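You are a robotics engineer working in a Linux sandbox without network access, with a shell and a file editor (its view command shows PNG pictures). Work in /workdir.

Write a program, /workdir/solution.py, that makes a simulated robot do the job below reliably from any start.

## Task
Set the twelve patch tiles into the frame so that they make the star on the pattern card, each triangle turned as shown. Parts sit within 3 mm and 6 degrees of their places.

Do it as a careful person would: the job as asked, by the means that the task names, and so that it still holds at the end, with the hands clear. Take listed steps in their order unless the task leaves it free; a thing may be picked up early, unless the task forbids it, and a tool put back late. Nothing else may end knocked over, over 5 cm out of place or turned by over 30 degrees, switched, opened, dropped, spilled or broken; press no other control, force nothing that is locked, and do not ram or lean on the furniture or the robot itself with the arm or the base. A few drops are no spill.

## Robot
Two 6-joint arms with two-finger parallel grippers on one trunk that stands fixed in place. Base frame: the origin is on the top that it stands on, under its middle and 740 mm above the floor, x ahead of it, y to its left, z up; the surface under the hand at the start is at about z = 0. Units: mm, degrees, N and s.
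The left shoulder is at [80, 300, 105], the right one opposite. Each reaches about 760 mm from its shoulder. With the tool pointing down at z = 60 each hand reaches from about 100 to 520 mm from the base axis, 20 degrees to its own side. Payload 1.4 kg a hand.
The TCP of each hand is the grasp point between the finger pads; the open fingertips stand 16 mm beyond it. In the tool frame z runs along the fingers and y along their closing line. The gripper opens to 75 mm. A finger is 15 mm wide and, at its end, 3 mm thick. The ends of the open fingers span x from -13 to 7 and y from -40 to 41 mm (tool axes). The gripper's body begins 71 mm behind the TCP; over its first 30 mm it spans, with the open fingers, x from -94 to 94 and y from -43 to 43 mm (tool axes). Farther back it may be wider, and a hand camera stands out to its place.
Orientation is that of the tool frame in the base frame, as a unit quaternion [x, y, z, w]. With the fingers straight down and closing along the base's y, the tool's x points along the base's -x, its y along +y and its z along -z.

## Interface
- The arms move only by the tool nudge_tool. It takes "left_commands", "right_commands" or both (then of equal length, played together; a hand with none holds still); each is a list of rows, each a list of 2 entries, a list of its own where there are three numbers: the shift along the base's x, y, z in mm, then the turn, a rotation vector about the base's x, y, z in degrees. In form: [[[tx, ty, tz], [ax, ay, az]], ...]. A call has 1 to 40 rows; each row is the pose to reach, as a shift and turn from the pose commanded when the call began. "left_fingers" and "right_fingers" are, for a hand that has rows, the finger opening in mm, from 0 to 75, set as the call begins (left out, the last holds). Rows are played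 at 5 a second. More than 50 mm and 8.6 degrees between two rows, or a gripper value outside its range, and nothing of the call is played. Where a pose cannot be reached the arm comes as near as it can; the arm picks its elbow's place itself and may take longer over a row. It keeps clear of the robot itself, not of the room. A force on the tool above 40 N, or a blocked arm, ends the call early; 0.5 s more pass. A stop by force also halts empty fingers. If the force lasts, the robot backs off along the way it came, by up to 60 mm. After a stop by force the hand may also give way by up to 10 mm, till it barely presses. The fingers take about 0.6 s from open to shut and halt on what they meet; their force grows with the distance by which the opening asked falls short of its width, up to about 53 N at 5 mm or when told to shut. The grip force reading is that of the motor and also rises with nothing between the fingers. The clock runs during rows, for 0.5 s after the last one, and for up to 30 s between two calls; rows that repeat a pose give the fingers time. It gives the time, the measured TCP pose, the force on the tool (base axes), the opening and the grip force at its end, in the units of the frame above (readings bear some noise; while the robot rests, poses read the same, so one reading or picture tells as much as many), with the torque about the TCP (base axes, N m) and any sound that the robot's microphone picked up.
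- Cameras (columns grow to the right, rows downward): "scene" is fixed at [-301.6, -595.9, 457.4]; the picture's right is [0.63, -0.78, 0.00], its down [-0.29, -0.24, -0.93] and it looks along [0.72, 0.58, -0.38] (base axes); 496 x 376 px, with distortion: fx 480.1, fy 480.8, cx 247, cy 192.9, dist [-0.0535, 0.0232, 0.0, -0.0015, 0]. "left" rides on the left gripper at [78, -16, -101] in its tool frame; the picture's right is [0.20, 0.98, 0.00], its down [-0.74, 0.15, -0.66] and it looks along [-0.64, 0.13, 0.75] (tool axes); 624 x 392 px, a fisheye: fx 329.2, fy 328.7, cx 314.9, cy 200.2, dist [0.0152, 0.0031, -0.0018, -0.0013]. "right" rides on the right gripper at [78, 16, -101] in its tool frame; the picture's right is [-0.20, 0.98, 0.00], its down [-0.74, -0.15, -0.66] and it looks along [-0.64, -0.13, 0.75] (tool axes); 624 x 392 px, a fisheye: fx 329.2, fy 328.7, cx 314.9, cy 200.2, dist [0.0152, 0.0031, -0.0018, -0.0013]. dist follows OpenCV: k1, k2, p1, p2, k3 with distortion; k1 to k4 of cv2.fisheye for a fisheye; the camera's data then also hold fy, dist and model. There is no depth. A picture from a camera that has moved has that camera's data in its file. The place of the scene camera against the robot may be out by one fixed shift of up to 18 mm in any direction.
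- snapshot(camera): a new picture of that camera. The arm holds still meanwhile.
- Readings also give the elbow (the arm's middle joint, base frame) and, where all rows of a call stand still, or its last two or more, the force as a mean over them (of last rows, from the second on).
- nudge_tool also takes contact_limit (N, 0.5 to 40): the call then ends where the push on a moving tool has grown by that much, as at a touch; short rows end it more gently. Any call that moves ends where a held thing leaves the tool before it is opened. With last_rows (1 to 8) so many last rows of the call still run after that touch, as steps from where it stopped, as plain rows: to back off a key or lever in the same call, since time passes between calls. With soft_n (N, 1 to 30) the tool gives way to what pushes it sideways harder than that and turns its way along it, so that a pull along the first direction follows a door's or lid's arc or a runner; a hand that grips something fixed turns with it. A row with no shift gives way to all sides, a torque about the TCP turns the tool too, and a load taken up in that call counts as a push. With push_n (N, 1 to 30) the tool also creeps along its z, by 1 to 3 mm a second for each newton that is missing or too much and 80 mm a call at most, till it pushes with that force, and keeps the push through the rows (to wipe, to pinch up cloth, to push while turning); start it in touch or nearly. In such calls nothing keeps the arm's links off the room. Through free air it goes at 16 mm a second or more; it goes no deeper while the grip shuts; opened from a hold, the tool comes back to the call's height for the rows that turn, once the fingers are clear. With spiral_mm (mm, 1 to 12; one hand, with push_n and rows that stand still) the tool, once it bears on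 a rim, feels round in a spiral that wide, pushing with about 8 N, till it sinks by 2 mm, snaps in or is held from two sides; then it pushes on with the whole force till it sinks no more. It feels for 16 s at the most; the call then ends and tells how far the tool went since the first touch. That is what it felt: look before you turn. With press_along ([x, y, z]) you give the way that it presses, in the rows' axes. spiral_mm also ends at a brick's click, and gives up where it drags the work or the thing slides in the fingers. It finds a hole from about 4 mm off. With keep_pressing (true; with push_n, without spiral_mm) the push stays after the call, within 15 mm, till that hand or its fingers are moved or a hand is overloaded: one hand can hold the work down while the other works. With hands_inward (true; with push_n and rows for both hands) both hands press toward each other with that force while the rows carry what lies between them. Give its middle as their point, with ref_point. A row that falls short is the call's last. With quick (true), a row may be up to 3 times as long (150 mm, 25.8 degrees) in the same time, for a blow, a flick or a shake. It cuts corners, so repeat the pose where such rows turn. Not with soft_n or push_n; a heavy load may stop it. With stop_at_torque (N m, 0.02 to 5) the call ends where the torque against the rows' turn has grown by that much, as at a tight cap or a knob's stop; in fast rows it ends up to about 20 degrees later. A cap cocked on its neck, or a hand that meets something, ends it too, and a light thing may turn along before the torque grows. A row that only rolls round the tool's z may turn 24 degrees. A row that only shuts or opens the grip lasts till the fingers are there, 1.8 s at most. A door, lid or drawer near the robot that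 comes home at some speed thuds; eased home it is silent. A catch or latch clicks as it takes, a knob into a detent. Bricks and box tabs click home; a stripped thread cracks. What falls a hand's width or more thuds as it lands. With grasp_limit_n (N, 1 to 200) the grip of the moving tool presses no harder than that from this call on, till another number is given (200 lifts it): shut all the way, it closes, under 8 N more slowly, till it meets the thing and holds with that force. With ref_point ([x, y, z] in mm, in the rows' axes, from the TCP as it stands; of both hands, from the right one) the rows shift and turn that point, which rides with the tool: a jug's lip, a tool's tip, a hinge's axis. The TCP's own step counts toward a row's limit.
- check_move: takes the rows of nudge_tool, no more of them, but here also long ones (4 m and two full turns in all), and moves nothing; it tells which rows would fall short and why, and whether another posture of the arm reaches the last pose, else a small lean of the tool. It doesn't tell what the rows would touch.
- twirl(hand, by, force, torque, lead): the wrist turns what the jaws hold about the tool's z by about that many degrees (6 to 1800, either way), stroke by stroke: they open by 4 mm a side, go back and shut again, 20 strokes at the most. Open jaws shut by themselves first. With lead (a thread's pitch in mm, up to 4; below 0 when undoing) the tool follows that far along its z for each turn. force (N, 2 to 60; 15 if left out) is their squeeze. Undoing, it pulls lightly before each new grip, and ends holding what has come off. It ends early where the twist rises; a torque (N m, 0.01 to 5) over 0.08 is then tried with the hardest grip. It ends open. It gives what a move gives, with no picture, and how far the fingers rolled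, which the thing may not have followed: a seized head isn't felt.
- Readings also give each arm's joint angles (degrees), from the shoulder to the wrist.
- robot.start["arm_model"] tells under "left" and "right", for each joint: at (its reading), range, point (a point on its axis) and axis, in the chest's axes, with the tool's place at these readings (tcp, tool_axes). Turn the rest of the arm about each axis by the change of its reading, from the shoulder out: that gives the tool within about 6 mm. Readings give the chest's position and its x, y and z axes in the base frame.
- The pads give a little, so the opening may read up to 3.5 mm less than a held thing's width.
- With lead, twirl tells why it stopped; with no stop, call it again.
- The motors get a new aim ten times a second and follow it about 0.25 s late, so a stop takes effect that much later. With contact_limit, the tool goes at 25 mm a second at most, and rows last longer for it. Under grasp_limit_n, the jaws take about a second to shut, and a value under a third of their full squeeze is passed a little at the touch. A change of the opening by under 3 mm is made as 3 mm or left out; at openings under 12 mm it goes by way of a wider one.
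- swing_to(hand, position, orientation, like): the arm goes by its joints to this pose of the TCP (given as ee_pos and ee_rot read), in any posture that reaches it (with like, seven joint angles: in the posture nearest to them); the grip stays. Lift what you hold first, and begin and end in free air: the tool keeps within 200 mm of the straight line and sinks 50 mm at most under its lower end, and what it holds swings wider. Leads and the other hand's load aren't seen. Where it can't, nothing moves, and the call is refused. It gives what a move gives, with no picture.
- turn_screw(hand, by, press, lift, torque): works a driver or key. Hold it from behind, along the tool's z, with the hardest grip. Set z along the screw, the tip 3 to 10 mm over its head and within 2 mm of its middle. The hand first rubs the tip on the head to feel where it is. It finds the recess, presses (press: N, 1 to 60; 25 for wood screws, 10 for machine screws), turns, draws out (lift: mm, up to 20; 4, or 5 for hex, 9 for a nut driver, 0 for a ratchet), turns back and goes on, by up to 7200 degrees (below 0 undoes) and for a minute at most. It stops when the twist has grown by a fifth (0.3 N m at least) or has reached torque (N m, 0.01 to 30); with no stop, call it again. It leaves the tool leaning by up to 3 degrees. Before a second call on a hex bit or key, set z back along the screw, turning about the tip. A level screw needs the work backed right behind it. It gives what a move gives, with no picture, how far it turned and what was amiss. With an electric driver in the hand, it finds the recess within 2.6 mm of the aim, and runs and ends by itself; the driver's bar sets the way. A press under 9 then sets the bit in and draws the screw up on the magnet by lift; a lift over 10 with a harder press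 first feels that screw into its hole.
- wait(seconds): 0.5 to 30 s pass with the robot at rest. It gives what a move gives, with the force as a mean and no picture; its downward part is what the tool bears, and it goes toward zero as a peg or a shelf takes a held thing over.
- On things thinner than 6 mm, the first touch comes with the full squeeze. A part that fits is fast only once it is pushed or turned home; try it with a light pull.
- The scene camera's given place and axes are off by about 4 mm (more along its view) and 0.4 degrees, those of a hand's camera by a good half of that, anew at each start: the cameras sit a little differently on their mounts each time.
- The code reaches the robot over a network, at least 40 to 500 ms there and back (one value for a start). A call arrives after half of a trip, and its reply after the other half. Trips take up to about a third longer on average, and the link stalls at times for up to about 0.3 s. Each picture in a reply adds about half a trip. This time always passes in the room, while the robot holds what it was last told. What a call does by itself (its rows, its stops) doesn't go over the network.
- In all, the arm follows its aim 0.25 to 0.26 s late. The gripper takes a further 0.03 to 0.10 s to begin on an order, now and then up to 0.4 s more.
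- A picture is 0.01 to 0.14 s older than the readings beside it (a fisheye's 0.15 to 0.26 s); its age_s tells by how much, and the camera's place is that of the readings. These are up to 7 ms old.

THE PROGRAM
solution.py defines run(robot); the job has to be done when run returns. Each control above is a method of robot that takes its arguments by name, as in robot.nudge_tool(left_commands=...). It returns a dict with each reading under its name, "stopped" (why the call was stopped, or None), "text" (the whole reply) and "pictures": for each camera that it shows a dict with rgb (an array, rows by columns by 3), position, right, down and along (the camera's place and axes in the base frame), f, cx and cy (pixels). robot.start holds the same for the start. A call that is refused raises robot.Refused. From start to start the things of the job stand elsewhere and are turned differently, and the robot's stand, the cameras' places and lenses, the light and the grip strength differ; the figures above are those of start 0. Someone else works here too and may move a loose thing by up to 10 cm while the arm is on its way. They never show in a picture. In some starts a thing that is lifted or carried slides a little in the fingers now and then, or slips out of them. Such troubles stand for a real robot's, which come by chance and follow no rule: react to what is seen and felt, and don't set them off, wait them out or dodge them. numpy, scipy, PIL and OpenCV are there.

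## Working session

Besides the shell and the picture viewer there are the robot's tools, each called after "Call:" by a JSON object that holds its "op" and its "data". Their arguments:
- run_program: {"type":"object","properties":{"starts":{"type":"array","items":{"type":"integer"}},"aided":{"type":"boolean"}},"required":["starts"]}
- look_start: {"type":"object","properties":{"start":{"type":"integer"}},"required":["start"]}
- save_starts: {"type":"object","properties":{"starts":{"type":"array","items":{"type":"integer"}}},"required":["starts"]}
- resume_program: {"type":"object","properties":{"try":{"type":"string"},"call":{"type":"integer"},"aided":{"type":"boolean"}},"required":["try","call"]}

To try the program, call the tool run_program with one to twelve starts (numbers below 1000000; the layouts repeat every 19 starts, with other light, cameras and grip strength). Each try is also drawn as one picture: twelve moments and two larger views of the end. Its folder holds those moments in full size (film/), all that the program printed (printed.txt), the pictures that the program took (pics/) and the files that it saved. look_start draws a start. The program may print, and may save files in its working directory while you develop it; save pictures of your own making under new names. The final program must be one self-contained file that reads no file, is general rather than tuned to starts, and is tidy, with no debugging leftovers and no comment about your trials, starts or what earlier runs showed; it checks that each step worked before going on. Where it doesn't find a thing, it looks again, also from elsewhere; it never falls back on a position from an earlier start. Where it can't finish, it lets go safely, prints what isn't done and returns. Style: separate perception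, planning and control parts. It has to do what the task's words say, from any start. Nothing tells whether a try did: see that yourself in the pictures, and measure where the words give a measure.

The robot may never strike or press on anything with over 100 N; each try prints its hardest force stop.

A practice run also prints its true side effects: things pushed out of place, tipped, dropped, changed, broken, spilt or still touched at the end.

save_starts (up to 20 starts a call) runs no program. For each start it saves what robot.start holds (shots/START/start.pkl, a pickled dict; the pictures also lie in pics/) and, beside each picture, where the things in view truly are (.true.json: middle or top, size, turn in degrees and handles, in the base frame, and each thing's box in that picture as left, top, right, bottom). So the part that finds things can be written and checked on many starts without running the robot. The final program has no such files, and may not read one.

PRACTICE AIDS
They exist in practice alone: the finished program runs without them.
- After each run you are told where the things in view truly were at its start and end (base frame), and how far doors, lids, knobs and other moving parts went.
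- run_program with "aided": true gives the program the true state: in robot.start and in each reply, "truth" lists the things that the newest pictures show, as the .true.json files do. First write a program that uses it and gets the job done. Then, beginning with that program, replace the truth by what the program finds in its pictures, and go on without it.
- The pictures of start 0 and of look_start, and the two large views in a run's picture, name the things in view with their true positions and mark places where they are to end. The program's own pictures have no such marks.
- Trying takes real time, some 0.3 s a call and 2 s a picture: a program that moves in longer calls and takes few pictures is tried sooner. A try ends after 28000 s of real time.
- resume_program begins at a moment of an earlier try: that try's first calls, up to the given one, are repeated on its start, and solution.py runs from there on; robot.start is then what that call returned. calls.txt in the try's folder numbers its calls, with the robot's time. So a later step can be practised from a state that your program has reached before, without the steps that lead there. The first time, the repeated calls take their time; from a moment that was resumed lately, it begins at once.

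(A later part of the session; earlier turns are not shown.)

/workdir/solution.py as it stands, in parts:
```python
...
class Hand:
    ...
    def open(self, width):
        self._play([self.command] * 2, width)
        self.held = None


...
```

Call:
{"op": "run_program", "data": {"starts": [2011,2012,2013,2014,2015,2016,2017,2018,2019]}}

```text
start 2011: the program ran to its end; ended at 470 s after 252 calls; force stops 0; side effects: none; picture: runs/037_start2011/film.png
truly, at the start (base frame, mm): red patch tile middle [437.0, -176.0, 18.0], turned 167.0 degrees; blue patch tile middle [350.0, -337.0, 18.0], turned -170.0 degrees; blue patch tile middle [361.0, 229.0, 18.0], turned 49.0 degrees; red patch tile middle [423.0, 403.0, 18.0], turned 65.0 degrees; blue patch tile middle [189.0, 249.0, 18.0], turned -91.0 degrees; blue patch tile middle [281.0, -150.0, 18.0], turned 94.0 degrees; red patch tile middle [338.0, 365.0, 18.0], turned 48.0 degrees; blue patch tile middle [200.0, -165.0, 18.0], turned -96.0 degrees; blue patch tile middle [235.0, -331.0, 18.0], turned -141.0 degrees; red patch tile middle [425.0, -297.0, 18.0], turned 106.0 degrees; blue patch tile middle [271.0, 224.0, 18.0], turned 22.0 degrees; blue patch tile middle [226.0, 319.0, 18.0], turned 169.0 degrees; label feeder middle [281.0, 360.0, -84.0], turned -90.0 degrees; star pattern card middle [566.0, 88.0, 133.0], turned -90.0 degrees; patch frame middle [295.0, 30.0, 23.0], turned -90.0 degrees; purple work board middle [295.0, 30.0, 4.0], turned -90.0 degrees
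truly, at the end (base frame, mm): red patch tile middle [265.0, 60.0, 28.0], turned 179.0 degrees; blue patch tile middle [205.0, 0.0, 28.0], turned 90.0 degrees; blue patch tile middle [385.0, 60.0, 28.0], turned -90.0 degrees; red patch tile middle [325.0, 0.0, 28.0], turned -1.0 degrees; blue patch tile middle [205.0, 60.0, 28.0], turned 179.0 degrees; blue patch tile middle [385.0, 0.0, 28.0], turned 0.0 degrees; red patch tile middle [325.0, 60.0, 28.0], turned 90.0 degrees; blue patch tile middle [325.0, -60.0, 28.0], turned -180.0 degrees; blue patch tile middle [265.0, -60.0, 28.0], turned -90.0 degrees; red patch tile middle [265.0, 0.0, 28.0], turned -90.0 degrees; blue patch tile middle [265.0, 120.0, 28.0], turned 0.0 degrees; blue patch tile middle [325.0, 120.0, 28.0], turned 90.0 degrees; label feeder middle [281.0, 360.0, -84.0], turned -90.0 degrees; patch frame middle [295.0, 30.0, 23.0], turned -90.0 degrees; purple work board middle [295.0, 30.0, 4.0], turned -90.0 degrees; star pattern card middle [566.0, 88.0, 133.0], turned -90.0 degrees
All twelve tiles sit in the frame as the card shows.

start 2012: the program ran to its end; ended at 525 s after 259 calls; force stops 0; side effects: none; picture: runs/037_start2012/film.png
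truly, at the start (base frame, mm): red patch tile middle [455.0, -173.0, 18.0], turned 150.0 degrees; blue patch tile middle [459.0, -288.0, 18.0], turned 19.0 degrees; blue patch tile middle [375.0, 224.0, 18.0], turned 31.0 degrees; red patch tile middle [183.0, 239.0, 16.0], turned -63.0 degrees; blue patch tile middle [302.0, 207.0, 18.0], turned 13.0 degrees; blue patch tile middle [343.0, -143.0, 18.0], turned 28.0 degrees; red patch tile middle [408.0, 292.0, 18.0], turned -2.0 degrees; blue patch tile middle [250.0, -165.0, 18.0], turned -96.0 degrees; blue patch tile middle [248.0, -287.0, 18.0], turned -79.0 degrees; red patch tile middle [327.0, -252.0, 18.0], turned 58.0 degrees; blue patch tile middle [252.0, 361.0, 18.0], turned 48.0 degrees; blue patch tile middle [382.0, 376.0, 18.0], turned 158.0 degrees; label feeder middle [331.0, 360.0, -84.0], turned -90.0 degrees; patch frame middle [345.0, 30.0, 23.0], turned -90.0 degrees; purple work board middle [345.0, 30.0, 4.0], turned -90.0 degrees; star pattern card middle [638.0, 61.0, 133.0], turned -94.0 degrees
truly, at the end (base frame, mm): red patch tile middle [315.0, 0.0, 28.0], turned -90.0 degrees; blue patch tile middle [435.0, 0.0, 28.0], turned 0.0 degrees; blue patch tile middle [375.0, 120.0, 28.0], turned 90.0 degrees; red patch tile middle [315.0, 60.0, 28.0], turned 180.0 degrees; blue patch tile middle [315.0, 120.0, 28.0], turned 0.0 degrees; blue patch tile middle [375.0, -60.0, 28.0], turned -180.0 degrees; red patch tile middle [375.0, 60.0, 28.0], turned 90.0 degrees; blue patch tile middle [315.0, -60.0, 28.0], turned -90.0 degrees; blue patch tile middle [255.0, 0.0, 28.0], turned 90.0 degrees; red patch tile middle [375.0, 0.0, 28.0], turned 0.0 degrees; blue patch tile middle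 [435.0, 60.0, 28.0], turned -90.0 degrees; blue patch tile middle [255.0, 60.0, 28.0], turned -180.0 degrees; label feeder middle [331.0, 360.0, -84.0], turned -90.0 degrees; patch frame middle [345.0, 30.0, 23.0], turned -90.0 degrees; purple work board middle [345.0, 30.0, 4.0], turned -90.0 degrees; star pattern card middle [638.0, 61.0, 133.0], turned -94.0 degrees
All twelve tiles sit in the frame as the card shows.

start 2013: the program ran to its end; ended at 524 s after 253 calls; force stops 0; side effects: none; picture: runs/037_start2013/film.png
truly, at the start (base frame, mm): red patch tile middle [488.0, -251.0, 18.0], turned 27.0 degrees; blue patch tile middle [466.0, -427.0, 18.0], turned -19.0 degrees; blue patch tile middle [449.0, 123.0, 18.0], turned 158.0 degrees; red patch tile middle [272.0, 176.0, 18.0], turned 42.0 degrees; blue patch tile middle [359.0, -431.0, 18.0], turned -175.0 degrees; red patch tile middle [478.0, 297.0, 18.0], turned 59.0 degrees; blue patch tile middle [292.0, -266.0, 18.0], turned -79.0 degrees; blue patch tile middle [198.0, -350.0, 18.0], turned -143.0 degrees; red patch tile middle [222.0, -256.0, 18.0], turned -2.0 degrees; blue patch tile middle [359.0, 155.0, 18.0], turned 131.0 degrees; blue patch tile middle [349.0, 305.0, 18.0], turned -146.0 degrees; label feeder middle [331.0, 260.0, -84.0], turned -90.0 degrees; patch frame middle [345.0, -70.0, 23.0], turned -90.0 degrees; purple work board middle [345.0, -70.0, 4.0], turned -90.0 degrees; star pattern card middle [635.0, -70.0, 133.0], turned -90.0 degrees; grooved post middle [371.0, 304.0, -278.0], turned -82.0 degrees
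truly, at the end (base frame, mm): red patch tile middle [375.0, -100.0, 28.0], turned 0.0 degrees; blue patch tile middle [375.0, -160.0, 28.0], turned 180.0 degrees; blue patch tile middle [315.0, 20.0, 28.0], turned 0.0 degrees; red patch tile middle [315.0, -41.0, 28.0], turned -180.0 degrees; blue patch tile middle [435.0, -40.0, 28.0], turned -90.0 degrees; blue patch tile middle [435.0, -100.0, 28.0], turned 0.0 degrees; red patch tile middle [375.0, -40.0, 28.0], turned 90.0 degrees; blue patch tile middle [315.0, -160.0, 28.0], turned -90.0 degrees; blue patch tile middle [255.0, -100.0, 28.0], turned 90.0 degrees; red patch tile middle [315.0, -100.0, 28.0], turned -90.0 degrees; blue patch tile middle [255.0, -40.0, 28.0], turned -180.0 degrees; blue patch tile middle [375.0, 20.0, 28.0], turned 90.0 degrees; label feeder middle [331.0, 260.0, -84.0], turned -90.0 degrees; patch frame middle [345.0, -70.0, 23.0], turned -90.0 degrees; purple work board middle [345.0, -70.0, 4.0], turned -90.0 degrees; grooved post middle [371.0, 304.0, -278.0], turned -82.0 degrees
All twelve tiles sit in the frame as the card shows.

start 2014: the program ran to its end; ended at 528 s after 293 calls; force stops 0; side effects: none; picture: runs/037_start2014/film.png
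truly, at the start (base frame, mm): red patch tile middle [430.0, -165.0, 18.0], turned -83.0 degrees; blue patch tile middle [470.0, -252.0, 18.0], turned -166.0 degrees; blue patch tile middle [457.0, 234.0, 18.0], turned 158.0 degrees; red patch tile middle [265.0, 210.0, 18.0], turned -176.0 degrees; blue patch tile middle [339.0, 236.0, 18.0], turned 176.0 degrees; blue patch tile middle [301.0, -321.0, 18.0], turned -81.0 degrees; red patch tile middle [289.0, 335.0, 18.0], turned 135.0 degrees; blue patch tile middle [378.0, -351.0, 18.0], turned 102.0 degrees; blue patch tile middle [201.0, -309.0, 18.0], turned 178.0 degrees; red patch tile middle [495.0, -323.0, 18.0], turned -80.0 degrees; blue patch tile middle [411.0, 389.0, 18.0], turned -91.0 degrees; blue patch tile middle [299.0, 411.0, 18.0], turned -31.0 degrees; teal work board middle [300.0, -315.0, -118.0], turned -90.0 degrees; patch frame middle [345.0, 30.0, 23.0], turned -90.0 degrees; purple work board middle [345.0, 30.0, 4.0], turned -90.0 degrees; star pattern card middle [626.0, -26.0, 133.0], turned -91.0 degrees
truly, at the end (base frame, mm): red patch tile middle [315.0, 0.0, 28.0], turned -90.0 degrees; blue patch tile middle [375.0, -60.0, 28.0], turned -180.0 degrees; blue patch tile middle [255.0, 60.0, 28.0], turned -180.0 degrees; red patch tile middle [375.0, 60.0, 28.0], turned 90.0 degrees; blue patch tile middle [375.0, 120.0, 28.0], turned 90.0 degrees; blue patch tile middle [435.0, 0.0, 28.0], turned 0.0 degrees; red patch tile middle [315.0, 60.0, 28.0], turned -180.0 degrees; blue patch tile middle [315.0, -60.0, 28.0], turned -90.0 degrees; blue patch tile middle [255.0, 0.0, 28.0], turned 90.0 degrees; red patch tile middle [375.0, 0.0, 28.0], turned 0.0 degrees;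 blue patch tile middle [435.0, 60.0, 28.0], turned -90.0 degrees; blue patch tile middle [315.0, 120.0, 28.0], turned 0.0 degrees; teal work board middle [300.0, -315.0, -118.0], turned -90.0 degrees; patch frame middle [345.0, 30.0, 23.0], turned -90.0 degrees; purple work board middle [345.0, 30.0, 4.0], turned -90.0 degrees
All twelve tiles sit in the frame as the card shows.

start 2015: the program ran to its end; ended at 617 s after 348 calls; force stops 0; side effects: none; picture: runs/037_start2015/film.png
truly, at the start (base frame, mm): red patch tile middle [433.0, -177.0, 18.0], turned -27.0 degrees; blue patch tile middle [391.0, -342.0, 18.0], turned -162.0 degrees; blue patch tile middle [409.0, 210.0, 18.0], turned 55.0 degrees; red patch tile middle [466.0, 319.0, 18.0], turned 158.0 degrees; blue patch tile middle [250.0, 225.0, 18.0], turned -91.0 degrees; blue patch tile middle [490.0, -275.0, 18.0], turned 142.0 degrees; red patch tile middle [321.0, 391.0, 18.0], turned 14.0 degrees; blue patch tile middle [208.0, -181.0, 18.0], turned -41.0 degrees; blue patch tile middle [186.0, -303.0, 17.0], turned 93.0 degrees; red patch tile middle [304.0, -323.0, 18.0], turned 88.0 degrees; blue patch tile middle [324.0, 213.0, 18.0], turned -18.0 degrees; pin box middle [395.0, -315.0, -105.0], turned -96.0 degrees; teal work board middle [300.0, -315.0, -118.0], turned -90.0 degrees; patch frame middle [345.0, 30.0, 23.0], turned -90.0 degrees; purple work board middle [345.0, 30.0, 4.0], turned -90.0 degrees; star pattern card middle [625.0, 37.0, 133.0], turned -93.0 degrees
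truly, at the end (base frame, mm): red patch tile middle [375.0, 0.0, 28.0], turned 0.0 degrees; blue patch tile middle [376.0, 120.0, 28.0], turned 90.0 degrees; blue patch tile middle [435.0, 0.0, 28.0], turned 0.0 degrees; red patch tile middle [375.0, 60.0, 28.0], turned 90.0 degrees; blue patch tile middle [435.0, 60.0, 28.0], turned -90.0 degrees; blue patch tile middle [375.0, -60.0, 28.0], turned -180.0 degrees; red patch tile middle [316.0, 60.0, 28.0], turned 180.0 degrees; blue patch tile middle [315.0, -60.0, 28.0], turned -90.0 degrees; blue patch tile middle [255.0, 0.0, 28.0], turned 89.0 degrees; red patch tile middle [315.0, 0.0, 28.0], turned -90.0 degrees; blue patch tile middle [255.0, 60.0, 28.0], turned -180.0 degrees; blue patch tile middle [315.0, 120.0, 28.0], turned 0.0 degrees; teal work board middle [300.0, -315.0, -118.0], turned -90.0 degrees; pin box middle [395.0, -315.0, -105.0], turned -96.0 degrees; patch frame middle [345.0, 30.0, 23.0], turned -90.0 degrees; purple work board middle [345.0, 30.0, 4.0], turned -90.0 degrees
A blue tile has slipped from the right hand.
All twelve tiles sit in the frame as the card shows.

start 2016: the program ran to its end; ended at 568 s after 286 calls; force stops 0; side effects: none; picture: runs/037_start2016/film.png
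truly, at the start (base frame, mm): red patch tile middle [401.0, -171.0, 18.0], turned -47.0 degrees; blue patch tile middle [487.0, -315.0, 18.0], turned 97.0 degrees; blue patch tile middle [430.0, 225.0, 18.0], turned -179.0 degrees; red patch tile middle [185.0, 215.0, 16.0], turned 2.0 degrees; blue patch tile middle [298.0, 235.0, 18.0], turned 91.0 degrees; blue patch tile middle [316.0, -289.0, 18.0], turned -9.0 degrees; red patch tile middle [481.0, 397.0, 18.0], turned 125.0 degrees; blue patch tile middle [232.0, -185.0, 18.0], turned 36.0 degrees; blue patch tile middle [217.0, -264.0, 18.0], turned 61.0 degrees; red patch tile middle [424.0, -324.0, 18.0], turned -91.0 degrees; blue patch tile middle [242.0, 394.0, 18.0], turned -75.0 degrees; blue patch tile middle [324.0, 361.0, 18.0], turned -76.0 degrees; teal work board middle [300.0, -315.0, -118.0], turned -90.0 degrees; patch frame middle [345.0, 30.0, 23.0], turned -90.0 degrees; purple work board middle [345.0, 30.0, 4.0], turned -90.0 degrees; star pattern card middle [631.0, 34.0, 133.0], turned -91.0 degrees
truly, at the end (base frame, mm): red patch tile middle [375.0, 0.0, 28.0], turned 0.0 degrees; blue patch tile middle [255.0, 0.0, 28.0], turned 90.0 degrees; blue patch tile middle [315.0, 120.0, 28.0], turned 0.0 degrees; red patch tile middle [315.0, 60.0, 28.0], turned 180.0 degrees; blue patch tile middle [375.0, 120.0, 28.0], turned 90.0 degrees; blue patch tile middle [435.0, 0.0, 28.0], turned 0.0 degrees; red patch tile middle [375.0, 60.0, 28.0], turned 91.0 degrees; blue patch tile middle [315.0, -60.0, 28.0], turned -90.0 degrees; blue patch tile middle [375.0, -60.0, 28.0], turned -180.0 degrees; red patch tile middle [315.0, 0.0, 28.0], turned -90.0 degrees; blue patch tile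 middle [255.0, 60.0, 28.0], turned -180.0 degrees; blue patch tile middle [435.0, 60.0, 28.0], turned -90.0 degrees; teal work board middle [300.0, -315.0, -118.0], turned -90.0 degrees; patch frame middle [345.0, 30.0, 23.0], turned -90.0 degrees; purple work board middle [345.0, 30.0, 4.0], turned -90.0 degrees
All twelve tiles sit in the frame as the card shows.

start 2017: the program ran to its end; ended at 485 s after 284 calls; force stops 0; side effects: none; picture: runs/037_start2017/film.png
truly, at the start (base frame, mm): red patch tile middle [435.0, -249.0, 18.0], turned 115.0 degrees; blue patch tile middle [437.0, -396.0, 18.0], turned 132.0 degrees; blue patch tile middle [380.0, 125.0, 18.0], turned -179.0 degrees; red patch tile middle [442.0, 297.0, 18.0], turned 78.0 degrees; blue patch tile middle [282.0, 294.0, 18.0], turned 58.0 degrees; blue patch tile middle [306.0, -353.0, 18.0], turned 155.0 degrees; red patch tile middle [364.0, 240.0, 18.0], turned -105.0 degrees; blue patch tile middle [352.0, -446.0, 18.0], turned 27.0 degrees; blue patch tile middle [233.0, -389.0, 18.0], turned -68.0 degrees; red patch tile middle [170.0, -238.0, 18.0], turned -97.0 degrees; blue patch tile middle [202.0, 267.0, 18.0], turned -8.0 degrees; label feeder middle [281.0, 260.0, -84.0], turned -90.0 degrees; patch frame middle [295.0, -70.0, 23.0], turned -90.0 degrees; purple work board middle [295.0, -70.0, 4.0], turned -90.0 degrees; star pattern card middle [582.0, -38.0, 133.0], turned -91.0 degrees; grooved post middle [406.0, 306.0, -278.0], turned -95.0 degrees
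truly, at the end (base frame, mm): red patch tile middle [324.0, -100.0, 28.0], turned 0.0 degrees; blue patch tile middle [385.0, -40.0, 28.0], turned -90.0 degrees; blue patch tile middle [205.0, -40.0, 28.0], turned -180.0 degrees; red patch tile middle [325.0, -40.0, 28.0], turned 90.0 degrees; blue patch tile middle [204.0, -100.0, 28.0], turned 90.0 degrees; blue patch tile middle [385.0, -100.0, 28.0], turned 0.0 degrees; red patch tile middle [265.0, -40.0, 28.0], turned 180.0 degrees; blue patch tile middle [325.0, -160.0, 28.0], turned -180.0 degrees; blue patch tile middle [265.0, -160.0, 28.0], turned -90.0 degrees; red patch tile middle [265.0, -100.0, 28.0], turned -90.0 degrees; blue patch tile middle [265.0, 20.0, 28.0], turned 0.0 degrees; blue patch tile middle [325.0, 20.0, 28.0], turned 90.0 degrees; label feeder middle [281.0, 260.0, -84.0], turned -90.0 degrees; patch frame middle [295.0, -70.0, 23.0], turned -90.0 degrees; purple work board middle [295.0, -70.0, 4.0], turned -90.0 degrees; grooved post middle [321.0, 304.0, -278.0], turned -82.0 degrees
A blue tile has slipped from the left hand.
All twelve tiles sit in the frame as the card shows.

start 2018: the program ran to its end; ended at 502 s after 266 calls; force stops 0; side effects: none; picture: runs/037_start2018/film.png
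truly, at the start (base frame, mm): red patch tile middle [380.0, -165.0, 18.0], turned -83.0 degrees; blue patch tile middle [455.0, -275.0, 16.0], turned 124.0 degrees; blue patch tile middle [393.0, 220.0, 18.0], turned 166.0 degrees; red patch tile middle [205.0, 360.0, 18.0], turned 75.0 degrees; blue patch tile middle [182.0, 289.0, 18.0], turned -114.0 degrees; blue patch tile middle [279.0, -142.0, 18.0], turned -83.0 degrees; red patch tile middle [453.0, 333.0, 17.0], turned -28.0 degrees; blue patch tile middle [170.0, -143.0, 18.0], turned -106.0 degrees; blue patch tile middle [170.0, -345.0, 18.0], turned -83.0 degrees; red patch tile middle [302.0, -263.0, 18.0], turned 108.0 degrees; blue patch tile middle [381.0, 407.0, 18.0], turned -153.0 degrees; blue patch tile middle [276.0, 357.0, 18.0], turned -20.0 degrees; pin box middle [345.0, -315.0, -105.0], turned -96.0 degrees; round tape measure middle [250.0, -310.0, -105.0], turned -50.0 degrees; teal work board middle [250.0, -315.0, -118.0], turned -90.0 degrees; patch frame middle [295.0, 30.0, 23.0], turned -90.0 degrees
truly, at the end (base frame, mm): red patch tile middle [265.0, 60.0, 28.0], turned -180.0 degrees; blue patch tile middle [325.0, -60.0, 28.0], turned -180.0 degrees; blue patch tile middle [265.0, 120.0, 28.0], turned 0.0 degrees; red patch tile middle [265.0, 0.0, 28.0], turned -90.0 degrees; blue patch tile middle [205.0, 60.0, 28.0], turned -180.0 degrees; blue patch tile middle [385.0, 0.0, 28.0], turned 0.0 degrees; red patch tile middle [325.0, 0.0, 28.0], turned 0.0 degrees; blue patch tile middle [265.0, -60.0, 28.0], turned -90.0 degrees; blue patch tile middle [205.0, 0.0, 28.0], turned 90.0 degrees; red patch tile middle [325.0, 60.0, 28.0], turned 90.0 degrees; blue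 patch tile middle [325.0, 120.0, 28.0], turned 90.0 degrees; blue patch tile middle [385.0, 60.0, 28.0], turned -90.0 degrees; round tape measure middle [250.0, -310.0, -105.0], turned -50.0 degrees; pin box middle [345.0, -315.0, -105.0], turned -96.0 degrees; teal work board middle [250.0, -315.0, -118.0], turned -90.0 degrees; button tin middle [155.0, -320.0, -105.0], turned -75.0 degrees
All twelve tiles sit in the frame as the card shows.

start 2019: the program ran to its end; ended at 508 s after 254 calls; force stops 0; side effects: none; picture: runs/037_start2019/film.png
truly, at the start (base frame, mm): red patch tile middle [478.0, -257.0, 18.0], turned 29.0 degrees; blue patch tile middle [497.0, -389.0, 18.0], turned -124.0 degrees; blue patch tile middle [449.0, 107.0, 18.0], turned -94.0 degrees; red patch tile middle [261.0, 295.0, 18.0], turned 34.0 degrees; blue patch tile middle [250.0, 125.0, 18.0], turned -91.0 degrees; blue patch tile middle [391.0, -444.0, 18.0], turned 71.0 degrees; red patch tile middle [380.0, 234.0, 18.0], turned 23.0 degrees; blue patch tile middle [241.0, -281.0, 18.0], turned -38.0 degrees; blue patch tile middle [225.0, -420.0, 18.0], turned -61.0 degrees; red patch tile middle [361.0, -329.0, 18.0], turned 15.0 degrees; blue patch tile middle [319.0, 109.0, 18.0], turned -69.0 degrees; blue patch tile middle [268.0, 211.0, 18.0], turned -174.0 degrees; label feeder middle [331.0, 260.0, -84.0], turned -90.0 degrees; patch frame middle [345.0, -70.0, 23.0], turned -90.0 degrees; purple work board middle [345.0, -70.0, 4.0], turned -90.0 degrees; star pattern card middle [641.0, -94.0, 133.0], turned -90.0 degrees
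truly, at the end (base frame, mm): red patch tile middle [315.0, -100.0, 28.0], turned -90.0 degrees; blue patch tile middle [435.0, -40.0, 28.0], turned -90.0 degrees; blue patch tile middle [254.0, -40.0, 28.0], turned -180.0 degrees; red patch tile middle [315.0, -40.0, 28.0], turned -180.0 degrees; blue patch tile middle [315.0, 20.0, 28.0], turned 0.0 degrees; blue patch tile middle [375.0, -160.0, 28.0], turned -180.0 degrees; red patch tile middle [375.0, -40.0, 28.0], turned 90.0 degrees; blue patch tile middle [315.0, -160.0, 28.0], turned -90.0 degrees; blue patch tile middle [435.0, -100.0, 28.0], turned 0.0 degrees; red patch tile middle [375.0, -100.0, 28.0], turned 0.0 degrees; blue patch tile middle [255.0, -100.0, 28.0], turned 90.0 degrees; blue patch tile middle [374.0, 20.0, 28.0], turned 90.0 degrees; label feeder middle [331.0, 260.0, -84.0], turned -90.0 degrees; patch frame middle [345.0, -70.0, 23.0], turned -90.0 degrees; purple work board middle [345.0, -70.0, 4.0], turned -90.0 degrees; grooved post middle [371.0, 304.0, -278.0], turned -82.0 degrees
All twelve tiles sit in the frame as the card shows.
```

View /workdir/runs/036_start2006/film.png

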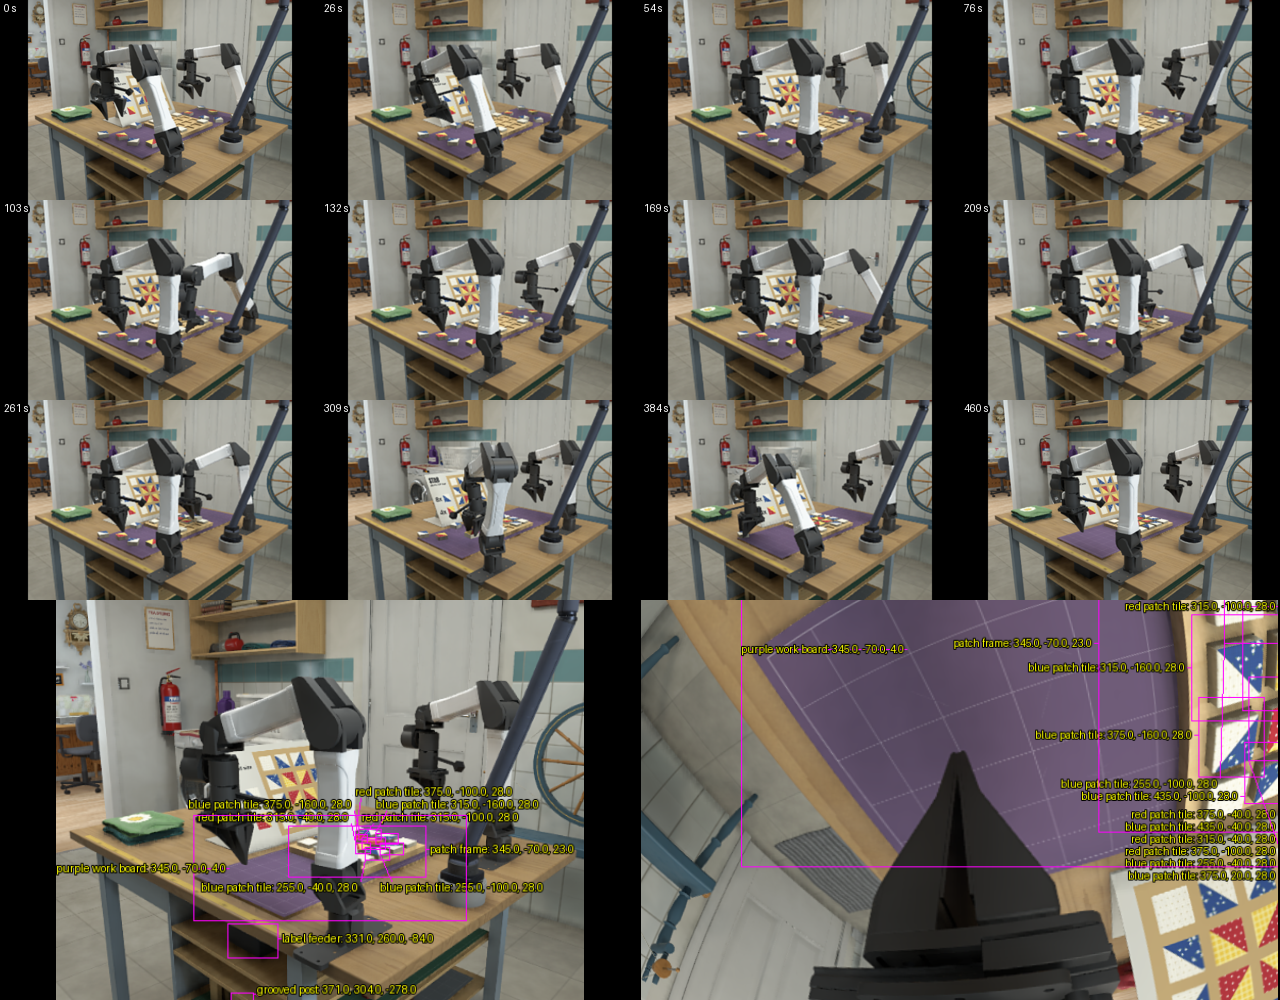

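```bash
cd /workdir && md5sum solution.py runs/036_start2001/solution.py runs/037_start2019/solution.py; grep -h slipped runs/03[67]_start*/printed.txt | wc -l; python3 - <<'E'
import glob,cv2,numpy as np,os
P=sorted((f for f in glob.glob('runs/037_start2017/pics/*.png') if not os.path.basename(f).startswith('000_')),key=lambda f:int(os.path.basename(f).split('_')[0]))
ims=[cv2.imread(f) for f in (P[2],P[-3],P[-2],P[-1])]
cv2.imwrite('/tmp/m.png',np.vstack([np.hstack(ims[:2]),np.hstack(ims[2:])]))
E
```

```text
27cdd5b849e31252318512e38c9079cc  solution.py
27cdd5b849e31252318512e38c9079cc  runs/036_start2001/solution.py
27cdd5b849e31252318512e38c9079cc  runs/037_start2019/solution.py
4
```

View /tmp/m.png

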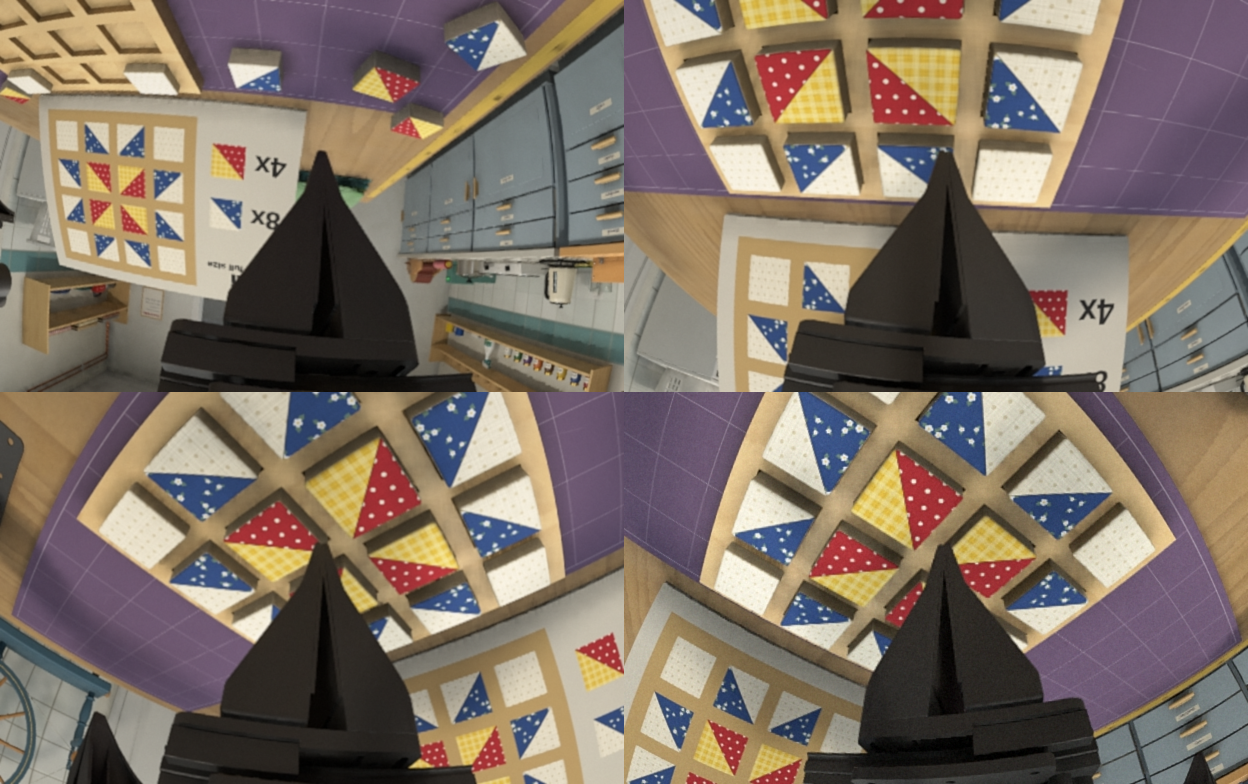

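```bash
cd /workdir && md5sum solution.py && wc -l solution.py && python3 -c "import ast;ast.parse(open('solution.py').read());print('parses')" && grep -nE "open\(|pickle|np\.load|imread|imwrite|truth" solution.py
```

```text
27cdd5b849e31252318512e38c9079cc  solution.py
1651 solution.py
parses
1338:    def open(self, width):
1469:            hand.open(opening)
1477:        hand.open(opening)
1557:        hand.open(self.RELEASE)
```

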